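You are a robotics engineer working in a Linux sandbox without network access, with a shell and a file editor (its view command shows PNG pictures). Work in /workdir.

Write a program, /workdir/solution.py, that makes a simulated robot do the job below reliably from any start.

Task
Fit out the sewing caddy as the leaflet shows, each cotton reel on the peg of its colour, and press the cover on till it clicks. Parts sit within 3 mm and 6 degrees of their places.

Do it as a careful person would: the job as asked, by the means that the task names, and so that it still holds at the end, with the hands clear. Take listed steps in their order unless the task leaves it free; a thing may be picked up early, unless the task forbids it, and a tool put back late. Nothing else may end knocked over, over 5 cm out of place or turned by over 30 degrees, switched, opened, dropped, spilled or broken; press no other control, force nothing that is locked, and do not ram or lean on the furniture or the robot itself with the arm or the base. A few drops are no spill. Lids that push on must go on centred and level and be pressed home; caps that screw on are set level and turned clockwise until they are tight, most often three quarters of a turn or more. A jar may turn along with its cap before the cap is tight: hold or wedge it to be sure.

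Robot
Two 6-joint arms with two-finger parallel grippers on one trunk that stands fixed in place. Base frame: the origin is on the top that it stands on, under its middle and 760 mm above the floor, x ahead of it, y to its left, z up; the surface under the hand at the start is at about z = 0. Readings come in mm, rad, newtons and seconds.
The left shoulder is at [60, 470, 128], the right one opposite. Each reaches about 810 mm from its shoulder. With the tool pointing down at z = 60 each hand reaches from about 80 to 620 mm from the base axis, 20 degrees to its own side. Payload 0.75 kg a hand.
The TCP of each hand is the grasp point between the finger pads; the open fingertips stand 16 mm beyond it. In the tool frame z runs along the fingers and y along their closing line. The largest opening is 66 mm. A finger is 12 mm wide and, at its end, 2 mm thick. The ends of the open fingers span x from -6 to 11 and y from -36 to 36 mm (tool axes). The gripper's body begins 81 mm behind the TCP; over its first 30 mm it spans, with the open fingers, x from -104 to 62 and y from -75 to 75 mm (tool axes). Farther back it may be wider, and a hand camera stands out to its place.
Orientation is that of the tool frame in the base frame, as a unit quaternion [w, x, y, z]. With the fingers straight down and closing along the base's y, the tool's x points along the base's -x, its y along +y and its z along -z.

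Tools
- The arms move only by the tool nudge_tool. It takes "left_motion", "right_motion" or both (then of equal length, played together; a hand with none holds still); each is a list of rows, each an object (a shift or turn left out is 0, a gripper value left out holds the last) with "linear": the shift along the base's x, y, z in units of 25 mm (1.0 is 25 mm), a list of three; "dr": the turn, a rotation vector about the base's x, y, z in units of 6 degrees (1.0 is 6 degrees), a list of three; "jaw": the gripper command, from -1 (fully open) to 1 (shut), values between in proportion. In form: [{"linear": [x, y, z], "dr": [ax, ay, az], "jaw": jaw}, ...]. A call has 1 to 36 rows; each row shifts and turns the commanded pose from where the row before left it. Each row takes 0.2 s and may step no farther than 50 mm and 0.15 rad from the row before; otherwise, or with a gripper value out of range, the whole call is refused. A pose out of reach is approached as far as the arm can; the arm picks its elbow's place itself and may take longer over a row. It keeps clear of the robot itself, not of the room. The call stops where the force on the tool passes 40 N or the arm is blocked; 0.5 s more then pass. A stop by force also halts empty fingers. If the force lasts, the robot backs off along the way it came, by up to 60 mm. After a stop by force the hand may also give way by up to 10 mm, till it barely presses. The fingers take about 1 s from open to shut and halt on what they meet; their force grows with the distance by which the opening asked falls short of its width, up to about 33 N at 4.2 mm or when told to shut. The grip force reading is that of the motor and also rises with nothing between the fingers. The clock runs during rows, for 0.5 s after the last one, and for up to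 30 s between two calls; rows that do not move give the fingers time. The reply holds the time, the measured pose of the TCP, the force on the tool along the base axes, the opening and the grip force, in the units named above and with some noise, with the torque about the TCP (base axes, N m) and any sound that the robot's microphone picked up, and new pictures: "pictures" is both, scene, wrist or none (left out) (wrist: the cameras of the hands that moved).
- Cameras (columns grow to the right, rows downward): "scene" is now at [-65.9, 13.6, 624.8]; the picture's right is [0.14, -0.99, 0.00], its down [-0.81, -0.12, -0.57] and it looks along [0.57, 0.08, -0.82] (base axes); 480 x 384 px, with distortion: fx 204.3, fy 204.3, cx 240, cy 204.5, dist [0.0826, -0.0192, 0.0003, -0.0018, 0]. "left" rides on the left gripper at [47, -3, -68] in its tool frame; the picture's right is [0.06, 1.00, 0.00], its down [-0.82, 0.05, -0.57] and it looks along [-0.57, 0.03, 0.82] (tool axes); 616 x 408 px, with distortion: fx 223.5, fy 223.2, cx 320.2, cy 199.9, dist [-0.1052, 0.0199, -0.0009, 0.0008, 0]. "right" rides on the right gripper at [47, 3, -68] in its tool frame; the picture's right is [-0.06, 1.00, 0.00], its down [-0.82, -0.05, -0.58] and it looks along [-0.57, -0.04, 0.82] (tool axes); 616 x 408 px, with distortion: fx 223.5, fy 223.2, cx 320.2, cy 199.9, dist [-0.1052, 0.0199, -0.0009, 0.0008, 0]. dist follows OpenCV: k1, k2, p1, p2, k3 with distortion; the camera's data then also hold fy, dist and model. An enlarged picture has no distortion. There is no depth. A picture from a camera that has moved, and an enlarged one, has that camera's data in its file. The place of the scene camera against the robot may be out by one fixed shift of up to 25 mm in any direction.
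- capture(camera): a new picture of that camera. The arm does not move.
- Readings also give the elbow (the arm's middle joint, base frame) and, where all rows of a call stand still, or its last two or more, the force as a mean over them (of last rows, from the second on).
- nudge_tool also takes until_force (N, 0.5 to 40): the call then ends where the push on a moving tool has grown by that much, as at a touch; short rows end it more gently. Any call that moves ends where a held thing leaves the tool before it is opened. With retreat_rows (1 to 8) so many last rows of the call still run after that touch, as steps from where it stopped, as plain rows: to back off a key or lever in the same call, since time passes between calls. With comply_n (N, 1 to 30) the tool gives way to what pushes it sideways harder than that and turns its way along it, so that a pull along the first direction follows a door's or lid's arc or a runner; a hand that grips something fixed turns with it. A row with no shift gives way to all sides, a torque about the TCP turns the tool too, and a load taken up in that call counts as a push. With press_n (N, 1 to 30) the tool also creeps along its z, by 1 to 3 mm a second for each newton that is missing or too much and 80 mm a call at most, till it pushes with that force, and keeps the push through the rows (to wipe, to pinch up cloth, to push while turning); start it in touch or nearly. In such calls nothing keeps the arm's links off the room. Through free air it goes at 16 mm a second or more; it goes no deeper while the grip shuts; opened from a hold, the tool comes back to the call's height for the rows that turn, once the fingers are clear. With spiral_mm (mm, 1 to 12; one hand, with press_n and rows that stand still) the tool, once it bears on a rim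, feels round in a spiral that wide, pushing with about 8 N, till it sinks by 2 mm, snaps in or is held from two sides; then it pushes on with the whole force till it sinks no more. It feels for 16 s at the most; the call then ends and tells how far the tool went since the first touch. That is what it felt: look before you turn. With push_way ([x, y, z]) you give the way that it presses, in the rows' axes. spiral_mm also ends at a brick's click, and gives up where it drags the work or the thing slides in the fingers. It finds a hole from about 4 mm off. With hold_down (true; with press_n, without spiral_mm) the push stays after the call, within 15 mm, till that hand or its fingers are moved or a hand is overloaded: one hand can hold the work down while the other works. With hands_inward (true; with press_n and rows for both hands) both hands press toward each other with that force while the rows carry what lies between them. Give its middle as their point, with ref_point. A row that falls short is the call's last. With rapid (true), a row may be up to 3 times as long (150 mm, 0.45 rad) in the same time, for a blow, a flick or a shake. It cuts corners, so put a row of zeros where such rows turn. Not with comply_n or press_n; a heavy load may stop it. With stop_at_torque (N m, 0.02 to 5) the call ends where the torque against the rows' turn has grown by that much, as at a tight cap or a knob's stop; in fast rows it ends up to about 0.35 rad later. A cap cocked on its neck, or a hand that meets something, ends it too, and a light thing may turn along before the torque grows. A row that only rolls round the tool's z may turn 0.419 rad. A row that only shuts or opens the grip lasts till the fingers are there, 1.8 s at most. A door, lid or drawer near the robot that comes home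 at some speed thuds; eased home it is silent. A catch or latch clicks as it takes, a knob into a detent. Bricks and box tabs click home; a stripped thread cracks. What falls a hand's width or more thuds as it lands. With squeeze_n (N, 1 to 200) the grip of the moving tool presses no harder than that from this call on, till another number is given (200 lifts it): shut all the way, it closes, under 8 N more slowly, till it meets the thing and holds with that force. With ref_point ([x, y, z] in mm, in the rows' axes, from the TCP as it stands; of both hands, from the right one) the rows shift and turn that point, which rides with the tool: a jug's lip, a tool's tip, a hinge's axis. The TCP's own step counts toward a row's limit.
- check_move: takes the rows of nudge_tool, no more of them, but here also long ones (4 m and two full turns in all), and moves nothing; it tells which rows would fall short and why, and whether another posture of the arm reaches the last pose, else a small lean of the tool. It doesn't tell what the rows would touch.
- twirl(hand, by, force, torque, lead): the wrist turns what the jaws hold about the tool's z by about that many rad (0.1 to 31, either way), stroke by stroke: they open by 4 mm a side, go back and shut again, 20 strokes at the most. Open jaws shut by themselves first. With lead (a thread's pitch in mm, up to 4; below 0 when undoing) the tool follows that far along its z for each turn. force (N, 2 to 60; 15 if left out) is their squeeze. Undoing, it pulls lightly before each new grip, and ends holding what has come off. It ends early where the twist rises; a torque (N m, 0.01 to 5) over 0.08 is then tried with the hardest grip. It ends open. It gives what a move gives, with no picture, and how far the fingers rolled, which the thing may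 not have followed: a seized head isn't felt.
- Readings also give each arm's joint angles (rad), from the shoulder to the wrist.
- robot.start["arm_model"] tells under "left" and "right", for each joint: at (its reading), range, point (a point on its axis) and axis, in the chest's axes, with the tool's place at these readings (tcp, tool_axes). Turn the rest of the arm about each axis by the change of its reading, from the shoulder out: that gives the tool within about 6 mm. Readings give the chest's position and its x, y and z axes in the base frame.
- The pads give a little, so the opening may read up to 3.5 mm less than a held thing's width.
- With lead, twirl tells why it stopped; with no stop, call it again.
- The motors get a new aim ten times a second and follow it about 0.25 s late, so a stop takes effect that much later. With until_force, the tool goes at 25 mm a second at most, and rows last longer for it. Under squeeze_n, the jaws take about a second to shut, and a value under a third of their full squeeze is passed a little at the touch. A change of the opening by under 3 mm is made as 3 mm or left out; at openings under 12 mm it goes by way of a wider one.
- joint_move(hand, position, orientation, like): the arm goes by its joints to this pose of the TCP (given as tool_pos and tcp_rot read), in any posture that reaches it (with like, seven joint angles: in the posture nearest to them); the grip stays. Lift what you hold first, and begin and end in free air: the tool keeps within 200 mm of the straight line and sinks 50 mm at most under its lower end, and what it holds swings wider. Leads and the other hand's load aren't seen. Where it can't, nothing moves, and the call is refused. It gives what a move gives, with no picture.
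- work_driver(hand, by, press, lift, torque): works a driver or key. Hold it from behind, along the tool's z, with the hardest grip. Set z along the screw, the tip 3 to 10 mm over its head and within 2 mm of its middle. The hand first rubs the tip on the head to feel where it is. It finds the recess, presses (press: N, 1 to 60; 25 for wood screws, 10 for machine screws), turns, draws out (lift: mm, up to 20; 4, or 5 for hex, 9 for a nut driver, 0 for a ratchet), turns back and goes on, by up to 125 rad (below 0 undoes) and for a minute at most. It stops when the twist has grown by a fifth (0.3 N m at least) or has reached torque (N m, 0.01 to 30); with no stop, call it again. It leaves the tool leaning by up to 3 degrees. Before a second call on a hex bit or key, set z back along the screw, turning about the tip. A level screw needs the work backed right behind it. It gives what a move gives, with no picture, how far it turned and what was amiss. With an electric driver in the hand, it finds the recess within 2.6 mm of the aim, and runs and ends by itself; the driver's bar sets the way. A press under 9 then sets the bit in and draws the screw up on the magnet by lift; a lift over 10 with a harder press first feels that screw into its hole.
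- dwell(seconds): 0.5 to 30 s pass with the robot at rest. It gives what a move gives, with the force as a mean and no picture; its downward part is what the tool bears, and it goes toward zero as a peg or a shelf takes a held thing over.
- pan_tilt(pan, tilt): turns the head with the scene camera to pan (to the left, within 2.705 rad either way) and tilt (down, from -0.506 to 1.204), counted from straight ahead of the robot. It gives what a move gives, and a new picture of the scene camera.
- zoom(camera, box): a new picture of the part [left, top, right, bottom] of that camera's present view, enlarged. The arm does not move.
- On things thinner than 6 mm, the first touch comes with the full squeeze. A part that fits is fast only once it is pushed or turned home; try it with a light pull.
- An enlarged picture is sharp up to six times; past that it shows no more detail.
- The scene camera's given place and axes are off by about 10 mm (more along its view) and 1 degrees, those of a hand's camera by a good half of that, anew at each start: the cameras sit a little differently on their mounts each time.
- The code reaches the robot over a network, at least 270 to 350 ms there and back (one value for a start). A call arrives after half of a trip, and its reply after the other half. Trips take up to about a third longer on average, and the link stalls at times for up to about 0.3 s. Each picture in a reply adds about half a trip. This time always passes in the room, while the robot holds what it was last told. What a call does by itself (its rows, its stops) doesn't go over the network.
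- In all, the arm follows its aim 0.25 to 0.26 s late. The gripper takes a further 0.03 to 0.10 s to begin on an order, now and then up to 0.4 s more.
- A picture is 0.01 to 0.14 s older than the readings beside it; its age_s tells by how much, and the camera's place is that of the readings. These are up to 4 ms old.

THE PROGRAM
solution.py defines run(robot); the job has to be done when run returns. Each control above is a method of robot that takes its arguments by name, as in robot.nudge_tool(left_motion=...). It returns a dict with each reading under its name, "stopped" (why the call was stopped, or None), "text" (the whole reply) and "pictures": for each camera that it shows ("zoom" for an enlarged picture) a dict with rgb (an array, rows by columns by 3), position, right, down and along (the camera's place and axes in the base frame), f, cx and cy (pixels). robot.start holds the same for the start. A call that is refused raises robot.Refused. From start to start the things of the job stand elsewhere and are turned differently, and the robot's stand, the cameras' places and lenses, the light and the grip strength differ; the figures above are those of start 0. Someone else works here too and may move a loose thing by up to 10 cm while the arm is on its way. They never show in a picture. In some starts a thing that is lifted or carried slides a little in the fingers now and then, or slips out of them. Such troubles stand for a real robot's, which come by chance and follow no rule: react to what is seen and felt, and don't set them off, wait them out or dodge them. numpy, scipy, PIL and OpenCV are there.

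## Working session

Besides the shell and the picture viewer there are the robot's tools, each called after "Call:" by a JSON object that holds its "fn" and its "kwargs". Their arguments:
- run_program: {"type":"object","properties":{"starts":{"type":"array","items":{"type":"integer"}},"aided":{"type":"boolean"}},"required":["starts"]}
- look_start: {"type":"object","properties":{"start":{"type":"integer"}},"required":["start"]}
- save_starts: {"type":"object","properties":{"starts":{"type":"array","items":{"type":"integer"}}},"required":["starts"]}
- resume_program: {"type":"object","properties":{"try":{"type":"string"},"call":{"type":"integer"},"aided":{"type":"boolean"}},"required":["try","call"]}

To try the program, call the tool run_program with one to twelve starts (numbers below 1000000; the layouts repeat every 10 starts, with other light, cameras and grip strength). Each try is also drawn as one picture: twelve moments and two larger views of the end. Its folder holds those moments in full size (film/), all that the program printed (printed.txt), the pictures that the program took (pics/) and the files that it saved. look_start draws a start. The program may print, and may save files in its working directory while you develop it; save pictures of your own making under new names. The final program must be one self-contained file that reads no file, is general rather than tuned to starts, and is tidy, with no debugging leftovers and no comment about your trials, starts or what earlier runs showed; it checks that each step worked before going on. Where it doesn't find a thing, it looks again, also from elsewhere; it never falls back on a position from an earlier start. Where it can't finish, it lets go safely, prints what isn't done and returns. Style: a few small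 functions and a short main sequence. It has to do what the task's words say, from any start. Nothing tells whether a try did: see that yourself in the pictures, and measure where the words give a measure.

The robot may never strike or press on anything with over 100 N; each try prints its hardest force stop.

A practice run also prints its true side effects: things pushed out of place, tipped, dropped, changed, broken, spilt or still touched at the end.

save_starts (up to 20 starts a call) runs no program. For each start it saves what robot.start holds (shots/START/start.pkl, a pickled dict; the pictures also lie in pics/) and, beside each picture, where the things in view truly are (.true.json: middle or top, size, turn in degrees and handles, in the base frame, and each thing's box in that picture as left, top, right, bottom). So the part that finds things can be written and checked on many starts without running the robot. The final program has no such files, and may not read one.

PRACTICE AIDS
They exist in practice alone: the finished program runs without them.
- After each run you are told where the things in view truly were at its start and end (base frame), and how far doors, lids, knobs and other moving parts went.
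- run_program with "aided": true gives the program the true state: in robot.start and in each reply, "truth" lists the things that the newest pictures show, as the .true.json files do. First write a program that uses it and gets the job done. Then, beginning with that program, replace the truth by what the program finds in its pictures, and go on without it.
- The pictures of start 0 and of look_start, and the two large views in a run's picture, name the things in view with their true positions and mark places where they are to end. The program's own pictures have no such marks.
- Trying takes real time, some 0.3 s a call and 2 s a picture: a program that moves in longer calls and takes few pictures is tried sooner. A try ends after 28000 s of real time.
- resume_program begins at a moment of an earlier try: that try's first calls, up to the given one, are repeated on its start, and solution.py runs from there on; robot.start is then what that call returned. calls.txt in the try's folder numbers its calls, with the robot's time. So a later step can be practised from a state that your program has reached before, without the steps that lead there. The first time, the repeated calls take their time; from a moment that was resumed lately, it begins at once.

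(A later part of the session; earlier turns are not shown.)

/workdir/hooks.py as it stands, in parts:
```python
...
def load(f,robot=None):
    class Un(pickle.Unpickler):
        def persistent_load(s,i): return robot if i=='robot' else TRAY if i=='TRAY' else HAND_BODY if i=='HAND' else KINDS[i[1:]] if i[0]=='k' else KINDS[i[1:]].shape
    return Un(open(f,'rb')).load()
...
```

```bash
cd /workdir; cat src/60_bench.py src/70_handle.py src/90_main.py; cat hooks.py
```

```text
# ---------------------------------------------------------------- keeping track of the parts

class Retry(Exception):
    """Something is not as expected; the step is to be begun anew after a look at the bench."""


class Bench:
    """The arms, the head's view, and where the parts are believed to be."""

    def __init__(self, robot):
        self.robot, self.head, self.heights, self.load = robot, None, None, None
        self.arms = [Arm(robot, side) for side in ('left', 'right')]
        self.done, self.loose = [], []      # kinds and poses of the parts
        self.failed, self.vacant = [], []   # grips that failed, and places where the part was not

    @property
    def todo(self):
        return LEAFLET[len(self.done):]

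    def things(self):
        """Shapes and poses of the tray and of all parts but the one being handled."""
        return [(TRAY, np.eye(4))] + [(kind.shape, T) for kind, T in self.done + self.loose]

    def maps(self):
        return relief(self.heights, self.things())

    def follow_tray(self, shot):
        """Corrects the head's pose from one of its pictures, as the tray has some play in its jig."""
        found = fit([shot], TRAY, np.eye(4), spread(1.5, 1.5, .01, .01, .01, .5))
        if found.share > .5 and found.count > 60:
            self.head.camera = shot.camera = inverse(found.pose) @ shot.camera

    def follow_rack(self, shot):
        """Measures the rack anew, as it has some play on its pins."""
        rack = self.done[0][1]
        shot.blockers = [thing for thing in shot.blockers if thing[1] is not rack]
        found = fit([shot], RACK.shape, RACK_SEAT, spread(1, 1, .2, .1, .1, .5), rack, (4, 3, 2, 2))
        if found.share > .5 and found.count > 50:
            self.done[0] = RACK, found.pose

    def seat(self, step):
        """Where a part belongs; reels follow the rack."""
        return self.done[0][1] @ inverse(RACK_SEAT) @ step.seat if step.kind in REELS.values() else step.seat

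    def survey(self):
        """Looks over the whole bench with the arms out of the way."""
        for arm in self.arms:
            park(arm)
        shot, self.loose = mosaic(self.robot, self.head, WORK_AREA), []
        self.loose, explained = recognise(shot, [step.kind for step in self.todo], self.things() + self.vacant)
        self.heights = ground(self.arms, shot, explained)

    def sweep(self, kind):
        """Seeks a part that the head does not see with the hands' cameras, from place after place."""
        maps = self.maps()
        for x, y in OUTLOOKS:
            arm = self.arms[y < -100]
            park(self.arms[y >= -100])
            views = np.array([viewpoint((x, y, 0), arm.bearing((x, y, 0)), lean * DEG, 190) for lean in range(-10, 60, 10)])
            travel(arm, views[np.argmax(arm.reach(views) < 560)], maps, opening=WIDEST)
            shot = arm.look(points=around(pose((x, y, 0)), 110, 110, 30))
            for _, T in recognise(shot, [kind], self.things() + self.vacant)[0]:
                return T
        self.vacant = []
        raise Retry(f'the {kind.name} was not found')

    def claim(self, kind):
        """Takes a part of this kind off the list of loose ones and gives its pose."""
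        for k, (other, _) in enumerate(self.loose):
            if other is kind:
                return self.loose.pop(k)[1]
        return self.sweep(kind)


def refine(shots, kind, T, cov):
    """A part's pose from close pictures: sought in a coarse copy of the first, then fitted in all."""
    size = min(np.linalg.norm(kind.half) + 15, 75)
    rough = search(shots[0].patch(T[:3, 3], size, 1.8), kind.shape, T, cov, 800, 2)
    near, far = (fit(shots, kind.shape, T, cov, start, (7, 5, 4, 3, 3), close=True) for start in (T, rough.pose))
    return far if far.count * far.share > 1.1 * near.count * near.share else near


def confirm(shot, kind, T, cov):
    """The pose of a part that should be near pose T in a close picture; None if it is not there."""
    found = refine([shot], kind, T, cov)
    return found.pose if found.share * shot.agreement(kind.shape, found.pose) > .2 else None


def sight(bench, arm, kind, T):
    """The pose of a loose part that was last seen at pose T, from the hand's camera."""
    shot = arm.look(bench.things(), around(T, *kind.half + 22))
    if kind.round:
        merit, rough = identify(shot, kind, apply(T, kind.mark[2]), 14)
        cov = slack(kind, rough, 2, 2, .5 if rough[2, 2] > .998 else 4)
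        found = refine([shot], kind, rough, cov).pose if merit > kind.least else None
    else:
        found = confirm(shot, kind, T, spread(4, 4, 2, 1, 1, 2))
    if found is None:
        bench.vacant.append((kind.shape, T))
        raise Retry(f'the {kind.name} is not where it was')
    return found


def in_hand(arm, kind, held, shots):
    """The pose of the held part in the tool's frame, measured anew; it may have slid."""
    tool = arm.tool
    lever = np.cross(np.eye(3), held[:3, 3] - PINCH).T
    J = np.block([[tool[:3, :3], tool[:3, :3] @ lever], [np.zeros((3, 3)), tool[:3, :3]]])
    found = refine(shots, kind, tool @ held, J @ spread(2, .7, 2, 1, 5, 1.5) @ J.T)
    if found.share < .5:
        found = max(found, refine(shots, kind, tool @ held, J @ spread(5, .7, 5, 2, 15, 3) @ J.T),
                    key=lambda other: other.count * other.share)
    return inverse(tool) @ found.pose


# ---------------------------------------------------------------- handling the parts

def travel(arm, goal, maps, load=np.zeros((0, 3)), **options):
    """Goes to a pose by as small a detour, up and toward the shoulder, as keeps clear of all."""
    def detour(T, size):
        inward = (arm.shoulder - T[:3, 3]) * [1, 1, 0]
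        return pose(size * Z + unit(inward) * np.clip(np.linalg.norm(inward) - 380, 0, size)) @ T

    def risk(path):
        return np.maximum(10 - room(body, arm.tools(path), maps[:1]), 0).sum() + .3 * len(path)

    body = np.r_[hand_points(max(arm.opening, options.get('opening', 0))), load]
    paths = [arm.route([detour(arm.tool, size), detour(goal, size), goal], 32) for size in (30, 60, 120)]
    if arm.follow(min([arm.route([goal], 32), *paths], key=risk), **options):
        raise Retry('the arm was stopped on its way')


def lift(arm, kind, held):
    """Raises the held part till it passes over everything."""
    T = arm.tool @ held
    arm.go(raised(arm.tool, max(CLEAR - T[2, 3] + kind.depth(T), 0)), pace=16)


def holds(arm, kind):
    return max(kind.width - 7, EMPTY) < arm.opening < kind.width + 3


def check_grip(arm, kind):
    if not holds(arm, kind):
        raise Retry(f'the {kind.name} is not in the fingers')


def approach(bench, kind, T, seat):
    """Brings a hand near a part and looks at it; gives the plan for the pose seen from there."""
    maps = bench.maps()
    way = plan(bench.arms, kind, T, seat, maps, bench.failed)
    for _ in range(3):
        if not np.isfinite(way.cost):
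            break
        arm = way.arm
        park(bench.arms[arm is bench.arms[0]])
        travel(arm, backed_off(way.start @ way.grasp), maps, opening=min(kind.width + 12, WIDEST))
        T = sight(bench, arm, kind, T)
        way = plan([arm], kind, T, seat, maps, bench.failed)
        if np.linalg.norm(gap(arm.tool, backed_off(way.start @ way.grasp)) * [1, 1, 1, 60, 60, 60]) < 25:
            break
    return way


def pick(bench, kind, way):
    """Lowers the hand round the part, with a last look at it, grips it and lifts it."""
    arm, goal = way.arm, way.start @ way.grasp
    arm.go(raised(goal, headroom(goal)), raised(goal, 25))
    shot = arm.look(bench.things(), around(way.start, *kind.half + 10))
    T = confirm(shot, kind, way.start, slack(kind, way.start, 1.5, 1.5, 1))
    if T is None:
        raise Retry(f'the {kind.name} has been moved')
    goal = pose(T[:3, 3] - way.start[:3, 3]) @ goal
    bench.failed.append(goal)
    if arm.go(raised(goal, 12), goal, pace=12) or not arm.settle(goal, PINCH, 1.2):
        raise Retry(f'the hand does not get round the {kind.name}')
    arm.grip(0)
    if not holds(arm, kind):
        arm.grip(min(kind.width + 12, WIDEST))
        raise Retry(f'the {kind.name} could not be gripped')
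    bench.failed.pop()
    bench.load = kind, way
    lift(arm, kind, inverse(way.grasp))
    check_grip(arm, kind)


def look_at_seat(bench, arm, kind, held):
    """Calibrates the arm on the caddy and measures the held part in the same view."""
    check_grip(arm, kind)
    things = bench.things()
    wide = arm.look([*things[1:], (kind.shape, arm.tool @ held)])
    arm.calibrate(wide, TRAY)
    box = around(arm.tool @ held, *kind.half + 8)
    shots = [wide, arm.look(things, box)]
    wide.camera = shots[1].camera
    if kind in REELS.values():
        bench.follow_rack(wide)
    wide.blockers = shots[1].blockers
    if not kind.round:
        shots.append(enlarge(bench.robot, bench.head, box))
        shots[2].blockers = [*wide.blockers, (HAND_BODY, arm.tool), (kind.shape, arm.tool @ held)]
        if kind is not COVER:
            bench.follow_tray(shots[2])
        shots[2].blockers.pop()
    return in_hand(arm, kind, held, shots)


def misfit(kind, T, seat):
    """By how much a part is off its seat: mm across, mm in height, and degrees."""
    step = gap(seat, T)
    turn = np.arccos(min(T[:3, 2] @ seat[:3, 2], 1)) if kind.round else np.linalg.norm(step[3:])
    return np.array([np.linalg.norm(step[:2]), step[2], turn / DEG])


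def carry(bench, kind, way):
    """Takes the held part to above its place."""
    above = raised(way.seat, CLEAR - way.seat[2, 3] + kind.depth(way.seat))
    travel(way.arm, above @ way.grasp, bench.maps(), apply(inverse(way.grasp), kind.shape.quads[::3, 0]))


def insert(bench, step, way):
    """Steers the held part into its seat; tells whether it went in."""
    arm, kind, held = way.arm, step.kind, inverse(way.grasp)
    foot, spin = -kind.half[2] * Z, inverse(bench.seat(step)) @ way.seat

    def tool_at(height):
        return raised(bench.seat(step) @ spin, height) @ inverse(held)

    def height():
        return (arm.tool @ held)[2, 3] - way.seat[2, 3]

    held = look_at_seat(bench, arm, kind, held)
    for _ in range(6 if kind.round else 15):
        arm.go(tool_at(step.depth + 6), pace=16)
        held = look_at_seat(bench, arm, kind, held)
        arm.settle(tool_at(step.depth + 3), apply(held, foot), .6, 0 if kind.round else kind.half[1])
        arm.ease(tool_at(max(step.depth - 9, -2)), apply(held, foot), free=False)
        if height() < step.depth - 2.5:
            arm.go(tool_at(-4), pace=8, free=False)
            held = look_at_seat(bench, arm, kind, held)
            if (misfit(kind, arm.tool @ held, tool_at(0) @ held) < (4, 3 + (kind is COVER), 7)).all():
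                return True
        arm.go(raised(arm.tool, step.depth + 6 - height()), pace=8, free=False)
    return False


def rehearse(bench, start, seat):
    """Calibrates the arm in the posture in which it will set the cover on, as that hides the caddy."""
    maps = bench.maps()
    way = plan(bench.arms, COVER, start, seat, maps)
    park(bench.arms[way.arm is bench.arms[0]])
    for height in (60, 15):
        travel(way.arm, raised(way.seat @ way.grasp, height), maps, opening=WIDEST)
        way.arm.calibrate(way.arm.look(bench.things()[1:]), TRAY)


def press_home(arm):
    """Presses ever harder till the latches are heard."""
    for force in (26, 32, 38, 38):
        arm.press(force)
        if 'snap' in arm.heard or 'click' in arm.heard:
            return
    raise Unfinished('the cover did not click')


def let_go(bench, arm, kind, seat):
    """Opens the fingers, takes them away, and gives the pose in which the part stays."""
    arm.grip(kind.width + 5)
    bench.load = None
    arm.go(raised(arm.tool, headroom(arm.tool)), pace=16)
    shot = arm.look(bench.things(), around(seat, *kind.half + 15))
    T = confirm(shot, kind, seat, slack(kind, seat, 1.5, 2, 2))
    if T is None:
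        raise Retry(f'the {kind.name} did not stay where it was put')
    return T


def lay_down(bench, kind, way):
    """Sets the held part down where the plan says, and lists it as loose again."""
    carry(bench, kind, way)
    way.arm.go(raised(way.seat @ way.grasp, -2), pace=12, free=False)
    bench.loose.insert(0, (kind, let_go(bench, way.arm, kind, way.seat)))


def stopover(bench, kind, T, seat):
    """A pose on the free part of the board from which the part can be taken to its seat."""
    maps = bench.maps()
    free = np.uint8(abs(maps[-1] - BOARD_TOP) < 1) * (GRID[..., 0] < 150) * (GRID[..., 1] > 0)
    spot = GRID[np.unravel_index(cv2.distanceTransform(free, cv2.DIST_L2, 3).argmax(), free.shape)]
    shift = np.r_[spot, BOARD_TOP + kind.depth(T)] - T[:3, 3]
    stops = [moved(T, np.r_[shift, 0, 0, turn * DEG]) for turn in range(0, 360, 45)]
    return min(stops, key=lambda stop: plan(bench.arms, kind, T, stop, maps).cost
               + plan(bench.arms, kind, stop, seat, maps).cost)


def stand_clear(bench):
    """Sets down whatever is still held, where it was taken from, and raises the hands."""
    if bench.load:
        (kind, way), bench.load = bench.load, None
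        if way.arm.opening > EMPTY and way.arm.reply[f'{way.arm.side}_grasp_force'] > 5:
            if kind is not COVER:
                lift(way.arm, kind, inverse(way.grasp))
                carry(bench, kind, way._replace(seat=way.start))
                way.arm.go(way.start @ way.grasp, pace=8, free=False)
            way.arm.grip(kind.width + 10)
    for arm in bench.arms:
        if arm.tool[2, 3] < 200:
            arm.go(raised(arm.tool, headroom(arm.tool)), pace=16, free=False)
        arm.anchor()
        park(arm)


# ---------------------------------------------------------------- the job

def fit_part(bench, step):
    """Brings a part a stage nearer to its seat, as a rule right into it."""
    kind, seat = step.kind, bench.seat(step)
    start = bench.claim(kind)
    if kind is COVER:
        rehearse(bench, start, seat)
    way = approach(bench, kind, start, seat)
    if not np.isfinite(way.cost):
        way = approach(bench, kind, way.start, stopover(bench, kind, way.start, seat))
        if not np.isfinite(way.cost):
            raise Retry(f'the {kind.name} cannot be gripped')
        pick(bench, kind, way)
        return lay_down(bench, kind, way)
    pick(bench, kind, way)
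    carry(bench, kind, way)
    if not insert(bench, step, way):
        raise Retry(f'the {kind.name} does not go in')
    if kind is COVER:
        press_home(way.arm)
    T = let_go(bench, way.arm, kind, way.seat)
    seated = (misfit(kind, T, way.seat) < (4, 4, 6)).all()
    (bench.done if seated else bench.loose).append((kind, T))


def complete(bench, step):
    """Tries a step of the leaflet until it is done, with a new look at the bench after each trouble."""
    bench.failed, bench.vacant, trouble = [], [], 'it does not sit right'
    for _ in range(7):
        try:
            fit_part(bench, step)
        except Retry as retry:
            trouble = retry
            stand_clear(bench)
            bench.survey()
        if step is not (bench.todo or [None])[0]:
            return
    raise Unfinished(trouble)


def run(robot):
    bench = Bench(robot)
    try:
        bench.head = get_ready(robot, bench.arms)
        bench.survey()
        for step in LEAFLET:
            complete(bench, step)
    except (Unfinished, robot.Refused) as trouble:
        print(f'Stopped: {trouble}. Not fitted:', ', '.join(step.kind.name for step in bench.todo))
    stand_clear(bench)
"""dev hooks: logging, state dumps for resuming, overlays"""
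import core, sys, pickle, numpy as np, os, time, traceback, warnings, json, functools
from core import *
from tools import overlay
warnings.simplefilter('ignore')
np.set_printoptions(precision=1,suppress=True,linewidth=190)
U=np.array([1,1,1,DEG,DEG,DEG]); MOVES=[]; RAW={}; S=dict(n=0,clock=0,step=0)
KINDS={s.kind.name:s.kind for s in LEAFLET}
class Proxy:
    def __init__(s,r): s.r=r; s.start=r.start; s.Refused=r.Refused
    def __getattr__(s,name):
        f=getattr(s.r,name)
        def g(**k):
            out=f(**k); S['n']+=1; S['clock']=out.get('clock',S['clock']); S['last']=out
            for p in out.get('pictures',{}).values(): p['n']=S['n']
            if out.get('stopped'): log('STOPPED',name,out['stopped'])
            if out.get('heard'): log('SOUND',repr(out['heard']))
            return out
        return g
def log(*a):
    if os.path.abspath('.')!='/workdir': print('[%d]'%S['n'],*a,file=open('log.txt','a'))
def ids(o):
    if isinstance(o,Proxy): return 'robot'
    if isinstance(o,Kind): return 'k'+o.name
    if o is TRAY: return 'TRAY'
    if o is HAND_BODY: return 'HAND'
    if isinstance(o,Shape):
        for k in KINDS.values():
            if o is k.shape: return 's'+k.name
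class P(pickle.Pickler):
    def persistent_id(s,o): return ids(o)
def dump(o,f):
    with open(f,'wb') as h: P(h).dump(o)
def load(f,robot=None):
    class Un(pickle.Unpickler):
        def persistent_load(s,i): return robot if i=='robot' else TRAY if i=='TRAY' else HAND_BODY if i=='HAND' else KINDS[i[1:]] if i[0]=='k' else KINDS[i[1:]].shape
    return Un(open(f,'rb')).load()
def wrap(owner,name):
    def deco(g):
        f=getattr(owner,name); RAW.setdefault(name,f); setattr(owner,name,functools.wraps(f)(lambda *a,**k:g(f,*a,**k))); return g
    return deco
def hl(T): return '%.0f/%.0f'%(np.degrees(np.arctan2(-T[0,1],T[1,1])),np.degrees(np.arcsin(-T[2,0])))
def describe(p): return '%s%.1f %s>%s'%(p.arm.side[0],p.cost,hl(p.start@p.grasp),hl(p.seat@p.grasp))
def name_of(shape): return (ids(shape) or 'fing').replace(' ','_')
@wrap(Shot,'__init__')
def _(f,s,picture,*a,**k): f(s,picture,*a,**k); s.n=picture.get('n')
def pack(sh):
    d={k:v for k,v in sh.__dict__.items() if k!='rgb'}; d['blockers']=[(b if ids(b) else 2*float(abs(b.quads[0,0,1])),T) for b,T in sh.blockers]; return d
VERB=os.path.exists('/workdir/verbose')
@wrap(Arm,'follow')
def _(f,s,path,*a,**k):
    q0=s.q; bias=s.bias.copy(); r=f(s,path,*a,**k); miss=gap(s.tools(path[-1:])[0]@pose(PINCH),s.tool@pose(PINCH))/U
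    MOVES.append(dict(n=S['n'],side=s.side,q0=q0,path=path,q=s.q,cmd=s.unchain(s.command)[0],stop=r,force=s.reply[s.side+'_force'],opening=s.opening,bias=bias,free=k.get('free',True)))
    if VERB: log('   move',len(path)-1,'by',gap(s.tools(path[:1])[0]@pose(PINCH),s.tools(path[-1:])[0]@pose(PINCH))[:3],'miss',miss,'F',np.array(s.reply[s.side+'_force']))
    return r
@wrap(Arm,'grip')
def _(f,s,o,**k):
    a=s.tool; f(s,o,**k); log('  grip %.1f -> %.1f F%.0f'%(o,s.opening,s.reply[s.side+'_grasp_force']),'moved',(gap(a,s.tool)/U)[:3])
@wrap(Arm,'calibrate')
def _(f,s,shot,shape,**k):
    a=s.tool; r=f(s,shot,shape,**k)
    if VERB or not r: log('  calib',r,gap(a,s.tool)/U)
    return r
@wrap(core,'plan')
def _(f,*a,**k):
    p=f(*a,**k)
    if sys._getframe(2).f_code.co_name!='<lambda>': log('  plan',describe(p),'at',p.start[:3,3],'tilt %.0f'%np.degrees(np.arccos(np.clip(p.start[2,2],-1,1))))
    return p
@wrap(core,'refine')
def _(f,shots,kind,T,cov,*a,**k):
    r=f(shots,kind,T,cov,*a,**k); tag='%04d_%s'%(S['n'],kind.name.replace(' ','_'))
    log('  refine',kind.name,gap(T,r.pose)/U,'share %.2f n %d'%(r.share,r.count),'at',r.pose[:3,3],'axis',r.pose[:2,2]/DEG,'agree %.2f'%shots[-1].agreement(kind.shape,r.pose),sys._getframe(2).f_code.co_name+'<'+sys._getframe(3).f_code.co_name)
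    os.makedirs('o',exist_ok=True); dump(([pack(s) for s in shots],kind,T,cov,r.pose),f'o/{tag}.pkl')
    return r
def state(bench):
    k=len(LEAFLET)-len(bench.todo); dump((bench,S['n']),'state_%02d_%d.pkl'%(k,S['n'])); dump(MOVES,'moves.pkl')
@wrap(core,'fit_part')
def _(f,bench,step,*a):
    state(bench); log('== step',len(bench.done),step.kind.name,'t=%.0f'%S['clock']); return f(bench,step,*a)
def resume(robot,path):
    robot=Proxy(robot); bench,S['n']=load(path,robot); return bench

@wrap(Arm,'settle')
def _(f,s,goal,point,*a):
    n=S['n']; r=f(s,goal,point,*a); log('  settled in',S['n']-n,apply(s.tool,point)-apply(goal,point),'yaw %.1f'%(gap(goal,s.tool)[5]/DEG),'' if r else 'FAILED'); return r
@wrap(Arm,'ease')
def _(f,s,goal,point,**k):
    r=f(s,goal,point,**k)
    if k: log('  entered',apply(s.tool,point)-apply(goal,point),'F',np.array(s.reply[s.side+'_force']))
    return r

def _init(s,*a): Exception.__init__(s,*a); log('RETRY',*a)
Retry.__init__=_init
@wrap(core,'recognise')
def _(f,shot,wanted,known):
    r=f(shot,wanted,known); left=list(wanted)
    for k,T in r[0]: left.remove(k)
    log('  survey missing',[k.name for k in left],'found',[(k.name,*T[:3,3].round().astype(int).tolist(),int(np.degrees(np.arccos(np.clip(T[2,2],-1,1))))) for k,T in r[0]])
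    cv2.imwrite('survey_%04d.jpg'%S['n'],np.uint8(np.clip(shot.rgb[...,::-1],0,255))); dump((pack(shot),wanted,known),'survey_%04d.pkl'%S['n'])
    return r
@wrap(Arm,'press')
def _(f,s,force): f(s,force); log('  pressed',force,s.tool[:3,3])
def main(robot,path=None):
    if path is None: core.run(Proxy(robot))
    else:
        bench=resume(robot,path)
        try:
            for step in bench.todo: core.complete(bench,step)
        except Unfinished as e: print('stopped',e)
        stand_clear(bench)
    dump(MOVES,'moves.pkl'); log('END t=%.0f'%S['clock'])
```

```bash
cd /workdir; ./build.sh; cp core.py solution.py; cat ed.py sm.py lg.sh mv.py pv.py ov.py st.py | head -150; ls runs | tail -20
```

```text
def sub(f,a,b,n=1):
    import glob
    if not f.endswith('.py'): f=glob.glob(f'/workdir/src/{f}*.py')[0]
    s=open(f).read(); assert a in s,(f,a); open(f,'w').write(s.replace(a,b) if n==0 else s.replace(a,b,n))
"""sm.py RUN... : one line per step"""
import sys,re,glob
for pat in sys.argv[1:]:
  for run in sorted(glob.glob(f'runs/{pat}*')):
    out=[]; cur=None
    for l in open(run+'/log.txt'):
        n=int(re.match(r'\[(\d+)',l)[1]) if l[0]=='[' else 0
        if '== step' in l:
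            m=re.search(r'step (\d+) (.*) t=',l); cur=[f'{m[1]}{m[2].split()[0][:4]}@{n}',0,[]]; out.append(cur)
        elif cur is None:
            if 'missing []' not in l and any(k in l for k in('missing','STOP','SOUND','False')): out.append(['pre',0,[l.split('found')[0].strip()]])
        elif 'entered' in l: cur[1]+=1
        elif any(k in l for k in('RETRY','STOPPED','SOUND','FAILED')): cur[2].append(l.strip()[:130])
        elif 'missing' in l and 'missing []' not in l: cur[2].append(l.split('found')[0].strip())
        elif 'END' in l: cur[2].append(l.strip())
    print(run[5:],' '.join(c[0]+(f'x{c[1]}' if c[1]>1 else '')+(' {'+'; '.join(c[2])+'}' if c[2] else '') for c in out if c[1]!=1 or c[2]), open(run+'/printed.txt').read().strip()[-300:])
#!/bin/bash
# lg.sh RUN from to
f=/workdir/runs/$1/log.txt; [ -f $f ] || f=/workdir/runs/$1/printed.txt
awk -v a=$2 -v b=$3 -F'[][]' '$2>=a && $2<=b' $f | cut -c1-150 | sed 's/refine //; s/share //; s/  */ /g; s/\[ /[/g; s/ \]/]/g'
"""mv.py RUN from to : moves"""
from hooks import *
import glob
run,a,b=sys.argv[1],int(sys.argv[2]),int(sys.argv[3])
M=load(f'runs/{run}/moves.pkl'); st=sorted(glob.glob(f'runs/{run}/state_*'),key=lambda f:int(f[:-4].split('_')[-1]))
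bench,_=load([f for f in st if int(f[:-4].split('_')[-1])<=a][-1])
for m in M:
    if a<=m['n']<=b:
        r=bench.arms[m['side']=='right']; P=lambda q:r.tools(q[None])[0]@pose(PINCH)
        g,h=P(m['path'][-1]),P(m['q'])
        print(m['n'],m['side'][0],len(m['path'])-1,'to',g[:3,3],'miss',gap(g,h)/U,'F',m['force'],'w%.1f'%m['opening'],'' if m['free'] else 'C',(m['stop'] or '')[:40])
"""pv.py RUN n... : pictures by call number"""
from ov import *
from vis import bright
ims=[]
for n in sys.argv[2:]:
    im=bright(np.float32(Image.open(picfile('runs/'+sys.argv[1],int(n))).convert('RGB'))); cv2.putText(im,n,(5,18),0,.55,(0,255,255),1); ims.append(im)
mont(ims,'v/a.png',2 if len(ims) in (2,4) else 3,1 if len(ims)<=4 else .8)
"""ov.py RUN tagprefix... : overlays of logged refine calls"""
from hooks import *
from tools import overlay, mont
import glob, sys
from PIL import Image
def picfile(run,n):
    calls=[l.split() for l in open(run+'/calls.txt')]; ns=[int(c[0]) for c in calls if c and c[0].isdigit() and c[3] in('zoom','capture','pan_tilt')]
    files=sorted((f for f in glob.glob(run+'/pics/*.png') if not os.path.basename(f).startswith('000_')),key=lambda f:int(os.path.basename(f).split('_')[0]))
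    return files[ns.index(n)-len(ns)]
def unpack(run,d):
    sh=Shot({'rgb':np.array(Image.open(picfile(run,d['n'])).convert('RGB')),'f':1,'cx':0,'cy':0},d['camera'],d['gains']); sh.__dict__.update(d)
    sh.blockers=[(fingers(b) if isinstance(b,float) else b,T) for b,T in d['blockers']]; return sh
def case(f):
    run=f.split('/o/')[0]; shots,*rest=load(f); return [unpack(run,d) for d in shots],*rest
def cases(run,pat): return sorted(glob.glob(f'runs/{run}/o/*{pat}*.pkl'))
if __name__=='__main__':
    ims=[]
    for t in sys.argv[2:]:
        for f in cases(sys.argv[1],t):
            shots,kind,T,cov,R0=case(f); r=RAW['refine'](shots,kind,T,cov); R=r.pose; print(os.path.basename(f),gap(R0,R)/U,'%.2f'%r.share,r.count); im=overlay(shots[-1],[(kind.shape,R)]); cv2.putText(im,os.path.basename(f)[:-4],(5,18),0,.55,(0,255,255),1); ims.append(im)
    mont(ims,'v/a.png',2 if len(ims)<=4 else 3,1 if len(ims)<=6 else .8)
"""st.py RUNPREFIX: odd in-hand measurements and entries"""
import sys,re,glob,numpy as np
from collections import defaultdict
num=lambda s:np.array([float(v) for v in re.findall(r'-?\d+\.?\d*',s)])
E=defaultdict(list); SH=defaultdict(list)
for run in sorted(sum((glob.glob(f'runs/{p}*') for p in sys.argv[1:]),[])):
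    for l in open(run+'/log.txt'):
        if '== step' in l: kind=re.search(r'step \d+ (.*) t=',l)[1]; kind='reel' if kind.endswith('reel') else kind; k=0
        if 'in_hand' in l:
            d=num(re.search(r'\[([^\]]*)\] share',l)[1]); sh=float(re.search(r'share (\S+)',l)[1]); k+=1; SH[kind].append(sh)
            if np.linalg.norm(d[:3])>3 or np.linalg.norm(d[3:])>6 or sh<.5: print(run[-2:],l.split()[0],kind,k,d,sh)
        if 'entered' in l: E[kind].append(num(re.search(r'entered \[([^\]]*)\]',l)[1])[2])
for k in E: print(k,'share %.2f %.2f'%tuple(np.percentile(SH[k],(5,50))),np.sort(np.round(E[k]).astype(int)).tolist())
017_start0
018_start0
018_start1
019_start0
019_start5
020_start5
021_start5
022_start5
023_start5
024_start5
025_start30
025_start31
026_start32
026_start33
026_start34
026_start36
026_start37
026_start38
026_start39
027_start37
```

Call:
{"fn": "run_program", "kwargs": {"starts": [35]}}

```text
start 35: the program ran to its end; ended at 1097 s after 695 calls; force stops 0; side effects: none; picture: runs/028_start35/film.png
truly, at the start (base frame, mm): reel rack middle [458.0, 15.0, 35.0], turned -90.0 degrees; red cotton reel middle [442.0, 192.0, 29.0], turned -90.0 degrees; orange cotton reel middle [529.0, 211.0, 29.0], turned 4.0 degrees; yellow cotton reel middle [576.0, 211.0, 20.0], turned 91.0 degrees; green cotton reel middle [415.0, 295.0, 29.0], turned -76.0 degrees; blue cotton reel middle [286.0, 390.0, 20.0], turned -55.0 degrees; purple cotton reel middle [442.0, 252.0, 29.0], turned -90.0 degrees; long divider middle [510.0, 15.0, 27.0], turned -90.0 degrees; short divider middle [540.0, 90.0, 27.0], turned -90.0 degrees; short divider middle [540.0, -60.0, 27.0], turned -90.0 degrees; needle wheel middle [386.0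, 396.0, 9.0], turned -160.0 degrees; tape measure middle [245.0, 192.0, 18.0], turned -90.0 degrees; pin cushion middle [332.0, 250.0, 25.0], turned -126.0 degrees; brass thimble middle [226.0, 268.0, 20.0], turned -90.0 degrees; white bobbin middle [211.0, 423.0, 6.0], turned -105.0 degrees; white bobbin middle [196.0, 199.0, 6.0], turned 124.0 degrees
truly, at the end (base frame, mm): reel rack middle [373.0, 14.0, 31.0], turned -90.0 degrees; red cotton reel middle [377.0, 114.0, 41.0], turned -104.0 degrees; orange cotton reel middle [377.0, 74.0, 41.0], turned -38.0 degrees; yellow cotton reel middle [377.0, 34.0, 41.0], turned 17.0 degrees; green cotton reel middle [378.0, -6.0, 41.0], turned -103.0 degrees; blue cotton reel middle [378.0, -46.0, 41.0], turned -114.0 degrees; purple cotton reel middle [378.0, -86.0, 41.0], turned -150.0 degrees; long divider middle [343.0, 14.0, 31.0], turned -90.0 degrees; short divider middle [284.0, -29.0, 31.0], turned 0.0 degrees; short divider middle [283.0, 57.0, 31.0], turned 180.0 degrees; needle wheel middle [263.0, 99.0, 28.0], turned 170.0 degrees; tape measure middle [263.0, -72.0, 28.0], turned -91.0 degrees; pin cushion middle [263.0, 14.0, 35.0], turned 128.0 degrees; brass thimble middle [316.0, 99.0, 30.0], turned -105.0 degrees; white bobbin middle [315.0, -71.0, 37.0], turned -28.0 degrees; white bobbin middle [315.0, -71.0, 25.0], turned 111.0 degrees
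```

View /workdir/runs/028_start35/film.png

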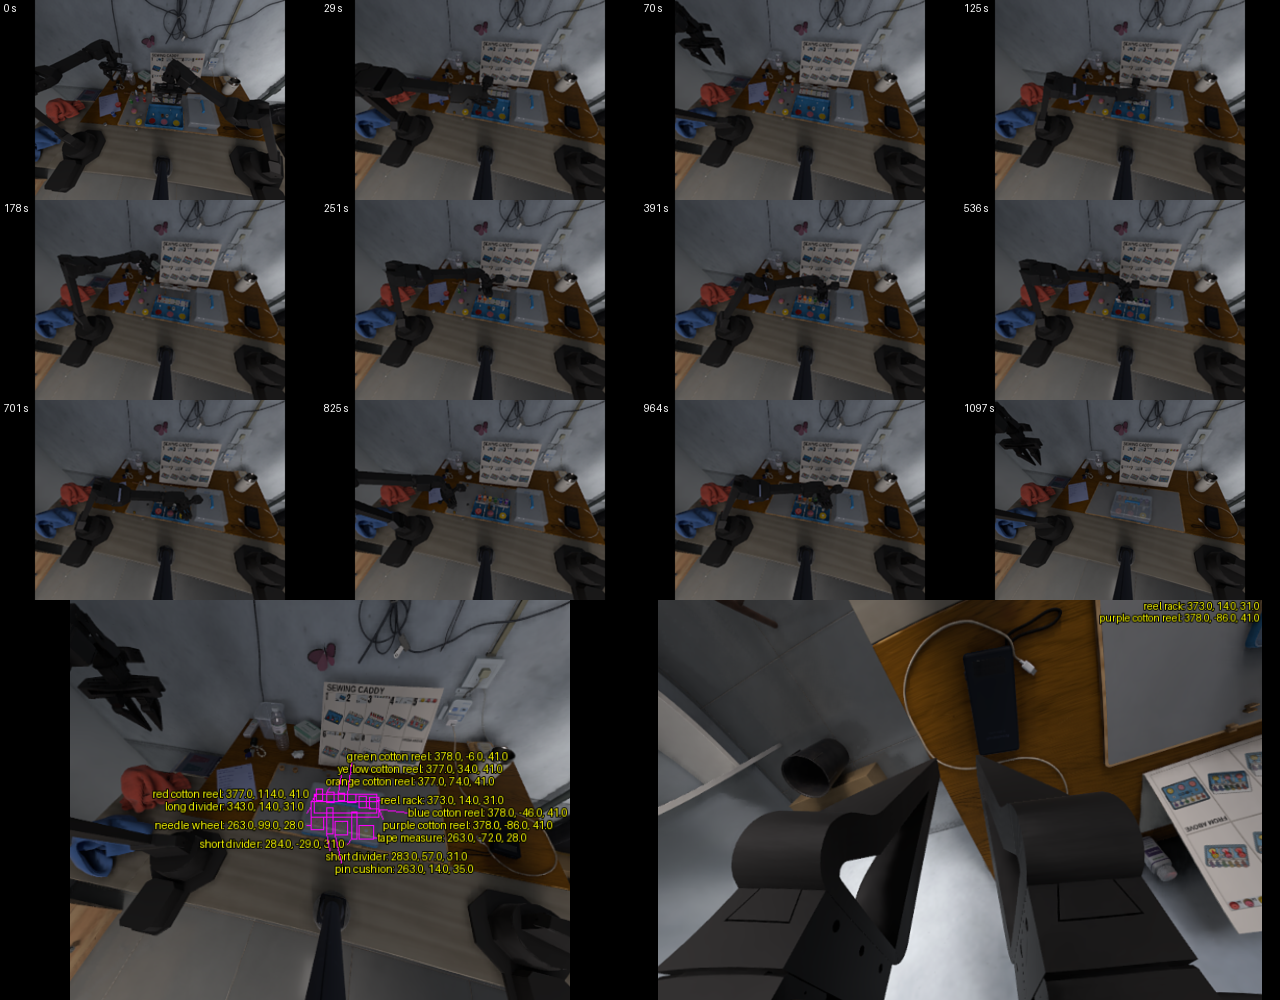

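```bash
cd /workdir; cat runs/028_start35/printed.txt; mkdir -p keep; cp solution.py keep/sol_028.py; cp -r src src_028; tail -30 runs/028_start35/calls.txt | cut -c1-200
```

```text
666 1049.9 s nudge_tool
667 1051.1 s nudge_tool
668 1053.6 s nudge_tool
669 1058.1 s nudge_tool
670 1058.5 s capture
671 1059.0 s zoom
672 1059.5 s zoom
673 1061.9 s nudge_tool
674 1062.2 s capture
675 1062.7 s zoom
676 1063.2 s zoom
677 1065.2 s nudge_tool
678 1066.9 s nudge_tool
679 1068.5 s nudge_tool
680 1070.1 s nudge_tool
681 1071.8 s nudge_tool
682 1073.6 s nudge_tool
683 1075.2 s nudge_tool
684 1075.6 s capture
685 1076.1 s zoom
686 1076.6 s zoom
687 1079.6 s nudge_tool
688 1081.2 s nudge_tool
689 1083.6 s nudge_tool
690 1085.7 s nudge_tool
691 1086.0 s zoom
692 1087.4 s joint_move
693 1089.4 s nudge_tool
694 1090.5 s joint_move
695 1096.5 s nudge_tool
```

```bash
cd /workdir; export OMP_NUM_THREADS=1 OPENBLAS_NUM_THREADS=1; python sm.py 026 | cut -c1-900; python - <<'E'
import pickle,glob
s=pickle.load(open(glob.glob('shots/*/start.pkl')[0],'rb')); print(s['arm_model']['left']['range'], s['arm_model']['right']['range']); print(s['arm_model']['left']['axis'])
E
```

```text
026_start32 0reel@58 {[65] STOPPED nudge_tool stopped in row 6 (left hand): the held thing left the tool; the commanded pose is now the measured one; [65] RETRY the reel rack is not in the fingers} 8shor@295 {[304]   settled in 3 [-0.6 -0.6 -4.3] yaw 0.2 FAILED; [304] RETRY the hand does not get round the short divider} 16bobb@529x2 19cove@614 {[648] SOUND 'snap'; [656] END t=1079} 
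026_start33 5blue@185 {[193]   settled in 3 [-4.9  9.7 37.6] yaw -0.1 FAILED; [193] RETRY the hand does not get round the blue reel} 8shor@305 {[308] RETRY the short divider cannot be gripped} 9long@370x2 13chal@493 {[493] RETRY the chalk pencil cannot be gripped} 13chal@527 {[527] RETRY the chalk pencil cannot be gripped} 13chal@559 {[559] RETRY the chalk pencil cannot be gripped} 13chal@591 {[591] RETRY the chalk pencil cannot be gripped} 13chal@623 {[623] RETRY the chalk pencil cannot be gripped} 13chal@655 {[655] RETRY the chalk pencil cannot be gripped} 13chal@687 {[687] RETRY the chalk pencil cannot be gripped; [721] END t=1052} Stopped: the chalk pencil cannot be gripped. Not fitted: chalk pencil, needle case, thimble, bobbin, bobbin, bobbin, cover
026_start34 6purp@230 {[248]   settled in 3 [ 0.1  0.9 -3.7] yaw 0.1 FAILED} 9long@314x6 17bobb@585 {[604]   settled in 6 [ 1.   1.1 -3.5] yaw -0.2 FAILED} 19cove@633 {[662] SOUND 'snap'; [670] END t=1052} 
026_start36 9long@298x2 16bobb@489x2 {[520]   settled in 3 [-2.1  1.5 -3.1] yaw -0.2 FAILED; [522] RETRY the bobbin is not in the fingers; [525] SOUND 'thud'} 16bobb@556x3 {[557] SOUND 'thud, thud'; [585]   settled in 6 [ 0.7  0.6 -3.9] yaw 0.0 FAILED} 18bobb@630 {[630] RETRY the bobbin cannot be gripped} 18bobb@664 {[666] RETRY the bobbin is not where it was} 18bobb@700 {[700] RETRY the bobbin cannot be gripped} 18bobb@732 {[732] RETRY the bobbin cannot be gripped} 18bobb@764 {[766] RETRY the bobbin is not where it was} 18bobb@800 {[800] RETRY the bobbin cannot be gripped} 18bobb@832 {[832] RETRY the bobbin cannot be gripped; [866] END t=1290} Stopped: the bobbin cannot be gripped. Not fitted: bobbin, cover
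026_start37 6purp@212x2 {[243]   settled in 3 [ 1.  -0.7  4.4] yaw 0.1 FAILED} 7shor@250x6 8shor@336x2 12tape@451x2 18bobb@612 {[612] RETRY the bobbin cannot be gripped} 18bobb@651 {[654] RETRY the bobbin cannot be gripped} workdir/core.py", line 1525, in run
    stand_clear(bench)
    ~~~~~~~~~~~^^^^^^^
  File "/workdir/core.py", line 1472, in stand_clear
    park(arm)
    ~~~~^^^^^
  File "/workdir/core.py", line 986, in park
    raise Unfinished(f'the {arm.side} arm is stuck')
core.Unfinished: the right arm is stuck
026_start38 9long@308x4 11pin@411 {[418] STOPPED nudge_tool stopped in row 7 (left hand): the held thing left the tool; the commanded pose is now the measured one; [418] RETRY the pin cushion is not in the fingers} 13chal@496x2 14need@531 {[560] RETRY the needle case did not stay where it was put} 14need@594 {[596] RETRY the needle case is not where it was} 14need@630 {[634] RETRY the needle case is not where it was; [668]   survey missing ['needle case']} 14need@668 {[670]   survey missing ['needle case']; [672]   survey missing ['needle case']; [674]   survey missing ['needle case']; [676]   survey missing ['needle case']; [678]   survey missing ['needle case']; [680]   survey missing ['needle case']; [682]   survey missing ['needle case']; [684]   survey missing ['needle case']; [687]   survey missing ['needle case']; [689]   survey missing ['needle case']; [689] RETRY the needle case
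026_start39 9long@287x4 10need@362x2 15thim@508 {[533] RETRY the thimble did not stay where it was put} 15thim@561 {[568] RETRY the thimble could not be gripped} 19cove@693x4 {[772] SOUND 'snap'; [780] END t=1212} 
[[-3.05433, 3.05433], [-1.81514, 1.22173], [0.0, 0.0], [0.03491, 3.10669], [-3.05433, 3.05433], [-1.8326, 2.19911], [-3.05433, 3.05433]] [[-3.05433, 3.05433], [-1.81514, 1.22173], [0.0, 0.0], [0.03491, 3.10669], [-3.05433, 3.05433], [-1.8326, 2.19911], [-3.05433, 3.05433]]
[[0.0, 0.0, -1.0], [0.6043, 0.7968, 0.0], [0.0, 0.0, 0.0], [0.6043, 0.7968, 0.0], [-0.7732, 0.5864, -0.2412], [0.6042, 0.7968, 0.0002], [0.015, -0.0117, 0.9998]]
```

```bash
cd /workdir; export OMP_NUM_THREADS=1 OPENBLAS_NUM_THREADS=1; ./lg.sh 026_start36 497 526; python mv.py 026_start36 499 526; echo; ./lg.sh 026_start32 58 66;  python mv.py 026_start32 58 66; ./lg.sh 026_start38 411 420;  python mv.py 026_start38 411 420
```

```text
[499] bobbin [1.6 -1. -1.5 -1. -2.5 0.] 0.60 n 181 at [1. -86.6 89.8] axis [-1.8 1.1] agree 0.98 in_hand<look_at_seat
[502] bobbin [0.1 0. -0.1 0.4 -0.1 0.] 0.60 n 182 at [0.6 -87. 71.6] axis [-0.3 -0.2] agree 0.98 in_hand<look_at_seat
[509] settled in 7 [-0.4 -0.1 -1.3] yaw -0.1 
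[510] entered [1.2 -0.7 6.3] F [-1.9 6.7 0.8]
[513] bobbin [-3.2 1.8 -3.9 2.7 4.6 -0.1] 0.13 n 25 at [9.1 -82.3 22.2] axis [3.8 -1.9] agree 0.25 in_hand<look_at_seat
[513] bobbin [0.5 -0.1 12.4 -14.3 -27. 0.2] 0.33 n 78 at [12.8 -84.2 38.5] axis [-26.4 14.3] agree 0.42 in_hand<look_at_seat
[517] bobbin [-0.6 0.3 0.6 2.4 1.1 0.4] 0.37 n 102 at [-20.5 -43.4 63.] axis [1.1 -2.6] agree 0.89 in_hand<look_at_seat
[517] bobbin [-1.3 0.8 1. 5.5 4.1 -0.5] 0.41 n 119 at [-21.2 -42.9 63.4] axis [4.1 -5.7] agree 0.86 in_hand<look_at_seat
[520] settled in 3 [-2.1 1.5 -3.1] yaw -0.2 FAILED
[521] entered [1.9 -2.7 5.] F [7.6 -11.7 6.7]
[522] RETRY the bobbin is not in the fingers
[525] SOUND 'thud'
500 l 2 to [  1.  -84.1  74. ] miss [-1.6 -2.1  0.9 -0.1 -0.2  0.1] F [-1.5, 4.7, -0.7] w18.6  
503 l 1 to [  0.9 -84.   71.3] miss [-1.8 -1.8 -0.1  0.1  0.1  0. ] F [-1.0, 1.5, 0.0] w18.6  
504 l 1 to [  0.8 -84.1  71.3] miss [-0.4 -1.3 -1.1 -0.3  0.1 -0. ] F [1.3, -1.4, -1.2] w18.6  
505 l 1 to [  0.8 -84.1  70.1] miss [-0.4 -1.2 -0.  -0.4  0.1 -0.2] F [2.6, -8.0, 1.5] w18.6  
506 l 1 to [  0.8 -84.1  70. ] miss [-0.8 -0.3 -0.1  0.1  0.1 -0.1] F [-0.4, 0.3, -0.5] w18.6  
507 l 1 to [  0.8 -84.1  70. ] miss [-0.6 -0.3 -0.  -0.1  0.2 -0.1] F [-0.2, -0.8, -0.6] w18.6  
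508 l 1 to [  0.8 -84.1  70.1] miss [ 1.   0.6  0.2  0.2 -0.3 -0.2] F [0.2, 0.5, -0.7] w18.6  
509 l 1 to [  0.8 -84.1  70.1] miss [-0.4 -0.1 -0.1 -0.1  0.  -0.1] F [-0.3, -1.4, 0.7] w18.6  
510 l 2 to [  0.8 -84.2  59.3] miss [ 1.1 -0.6  6.2 -0.5 -0.3 -0.2] F [-1.9, 6.7, 0.8] w18.6 C 
511 l 6 to [  0.9 -84.   24.3] miss [10.   0.4  5.3 -0.7 -0.8  0.6] F [4.2, -6.0, 1.6] w16.3 C 
514 l 5 to [ 10.7 -83.3  62. ] miss [ 0.1  0.2 -2.8  0.4 -0.   0.1] F [2.1, -5.6, -0.1] w16.3 C 
515 l 6 to [-25.4 -41.6  54.3] miss [-0.6  1.   1.4  0.  -0.   0.2] F [-3.6, 5.7, -0.5] w16.3  
518 l 4 to [-13.2 -62.3  54.8] miss [ 1.1 -0.5  4.5 -0.3 -0.4 -0.2] F [-0.1, 0.4, 0.2] w16.3  
519 l 1 to [-13.2 -62.3  54.8] miss [ 0.1  0.3 -1.6  0.1  0.1  0.2] F [2.8, -6.5, 1.5] w16.3  
520 l 2 to [ -2.3 -83.3  59.9] miss [-2.1  1.5 -3.1  0.6  0.4 -0.2] F [-4.1, 9.3, -2.2] w16.1  
521 l 2 to [ -2.3 -83.3  47.9] miss [ 2.  -2.7  4.9 -0.7 -0.6  0.2] F [7.6, -11.7, 6.7] w16.1 C 
522 l 6 to [ -9.2 -70.   11. ] miss [-0.2 -8.9 12.3 -2.4 -1.  -0.1] F [4.4, -12.5, 7.7] w0.8 C 
523 l 4 to [-15.8 -66.4  81.3] miss [  0.2  -1.  -16.    0.8   0.4   0.1] F [9.4, -18.4, -2.5] w0.0 C 
525 l 26 to [  4.2 535.7 284.6] miss [-1.7 -1.2 -4.9 -0.1  0.9 -0. ] F [1.1, 0.4, -4.1] w0.0  

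[58] survey missing [] found [('reel rack', 146, 0, 36, 0), ('cover', 68, -257, 51, 0), ('long divider', 199, 0, 27, 0), ('short divider', 229, 75, 
[58] == step 0 reel rack t=63
[58] plan l0.2 0/15>-0/15 at [146.1 -0.1 35.5] tilt 0
[60] reel rack [-0.2 -0.3 0.6 -0. -0.4 -0.] 0.92 n 530 at [145.8 -0.3 36.1] axis [-0.5 0.] agree 0.96 confirm<sight
[60] plan l0.2 -0/16>-0/15 at [145.8 -0.3 36.1] tilt 1
[62] reel rack [-0. 0. 0. 0. -0. 0.] 0.92 n 532 at [145.8 -0.3 36.2] axis [-0.5 -0.] agree 0.96 confirm<pick
[63] settled in 0 [0.3 0.3 0.2] yaw -0.1 
[64] grip 0.0 -> 44.7 F33 moved [-0.5 0.2 0.2]
[65] STOPPED nudge_tool stopped in row 6 (left hand): the held thing left the tool; the commanded pose is now the measured one
[65] RETRY the reel rack is not in the fingers
59 l 18 to [138.3  -0.1  83.5] miss [-2.  -2.3  0.  -0.1  0.1 -0.3] F [3.4, -5.6, 0.7] w58.0  
61 l 2 to [149.9  -0.3  65.4] miss [ 0.9  1.7 -0.3  0.2  0.1  0.2] F [0.9, 0.3, 0.5] w58.0  
63 l 4 to [149.9  -0.3  40.4] miss [ 0.3  0.3  0.2  0.1 -0.  -0.1] F [0.1, 2.2, 0.0] w58.0  
65 l 5 to [149.6   0.2 107.5] miss [ 0.9 -1.  -1.3  0.  -0.1  0.1] F [3.6, -5.2, 2.4] w0.0  stopped in row 6 (left hand): the held t
66 l 3 to [150.5  -0.7 141.2] miss [-0.4  0.2 -3.4  0.4  0.3  0.1] F [-0.4, -0.9, -0.9] w0.0 C 
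[411] needle wheel [0.5 -0.6 1. -0.1 -0.1 0.] 0.87 n 219 at [-49.5 84.4 28.2] axis [-0.1 0.1] agree 0.78 confirm<let_go
[411] == step 11 pin cushion t=647
[411] plan l0.1 -30/15>-135/15 at [69.3 253.9 24.6] tilt 0
[413] pin cushion [-0. -0.1 -0.2 -0.3 -0.7 0.] 0.78 n 106 at [66.7 254.6 24.9] axis [-0.7 0.3] agree 0.81 sight<approach
[413] plan l0.1 -30/16>-135/15 at [66.7 254.6 24.9] tilt 1
[415] pin cushion [0.2 -0.5 -0.2 -0.6 -0.7 -0.] 0.72 n 101 at [66.9 254.2 24.7] axis [-1.4 0.9] agree 0.85 confirm<pick
[416] settled in 0 [-0.2 -0.3 -0.4] yaw 0.1 
[417] grip 0.0 -> 44.1 F28 moved [0.2 -0.1 0.2]
[418] STOPPED nudge_tool stopped in row 7 (left hand): the held thing left the tool; the commanded pose is now the measured one
[418] RETRY the pin cushion is not in the fingers
412 l 7 to [ 54.5 262.5  83.5] miss [-1.1 -1.3  1.2 -0.4  0.   0.2] F [1.4, -1.0, 1.4] w58.1  
414 l 3 to [ 66.8 254.6  45.1] miss [-0.2  0.5 -0.6  0.  -0.   0.3] F [0.0, 0.3, -1.5] w58.1  
416 l 3 to [ 67.  254.2  19.9] miss [-0.2 -0.3 -0.4  0.2  0.2  0.1] F [1.1, 0.6, -0.6] w58.1  
418 l 5 to [ 67.  253.8  96.2] miss [ 0.9  0.4  1.3 -0.1 -0.2  0.4] F [3.0, -1.1, 1.6] w0.0  stopped in row 7 (left hand): the held t
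419 l 3 to [ 67.9 254.2 132.6] miss [-2.4  1.6 -1.1  0.2  0.2 -0.1] F [-1.3, 0.5, -0.2] w0.0 C 
```

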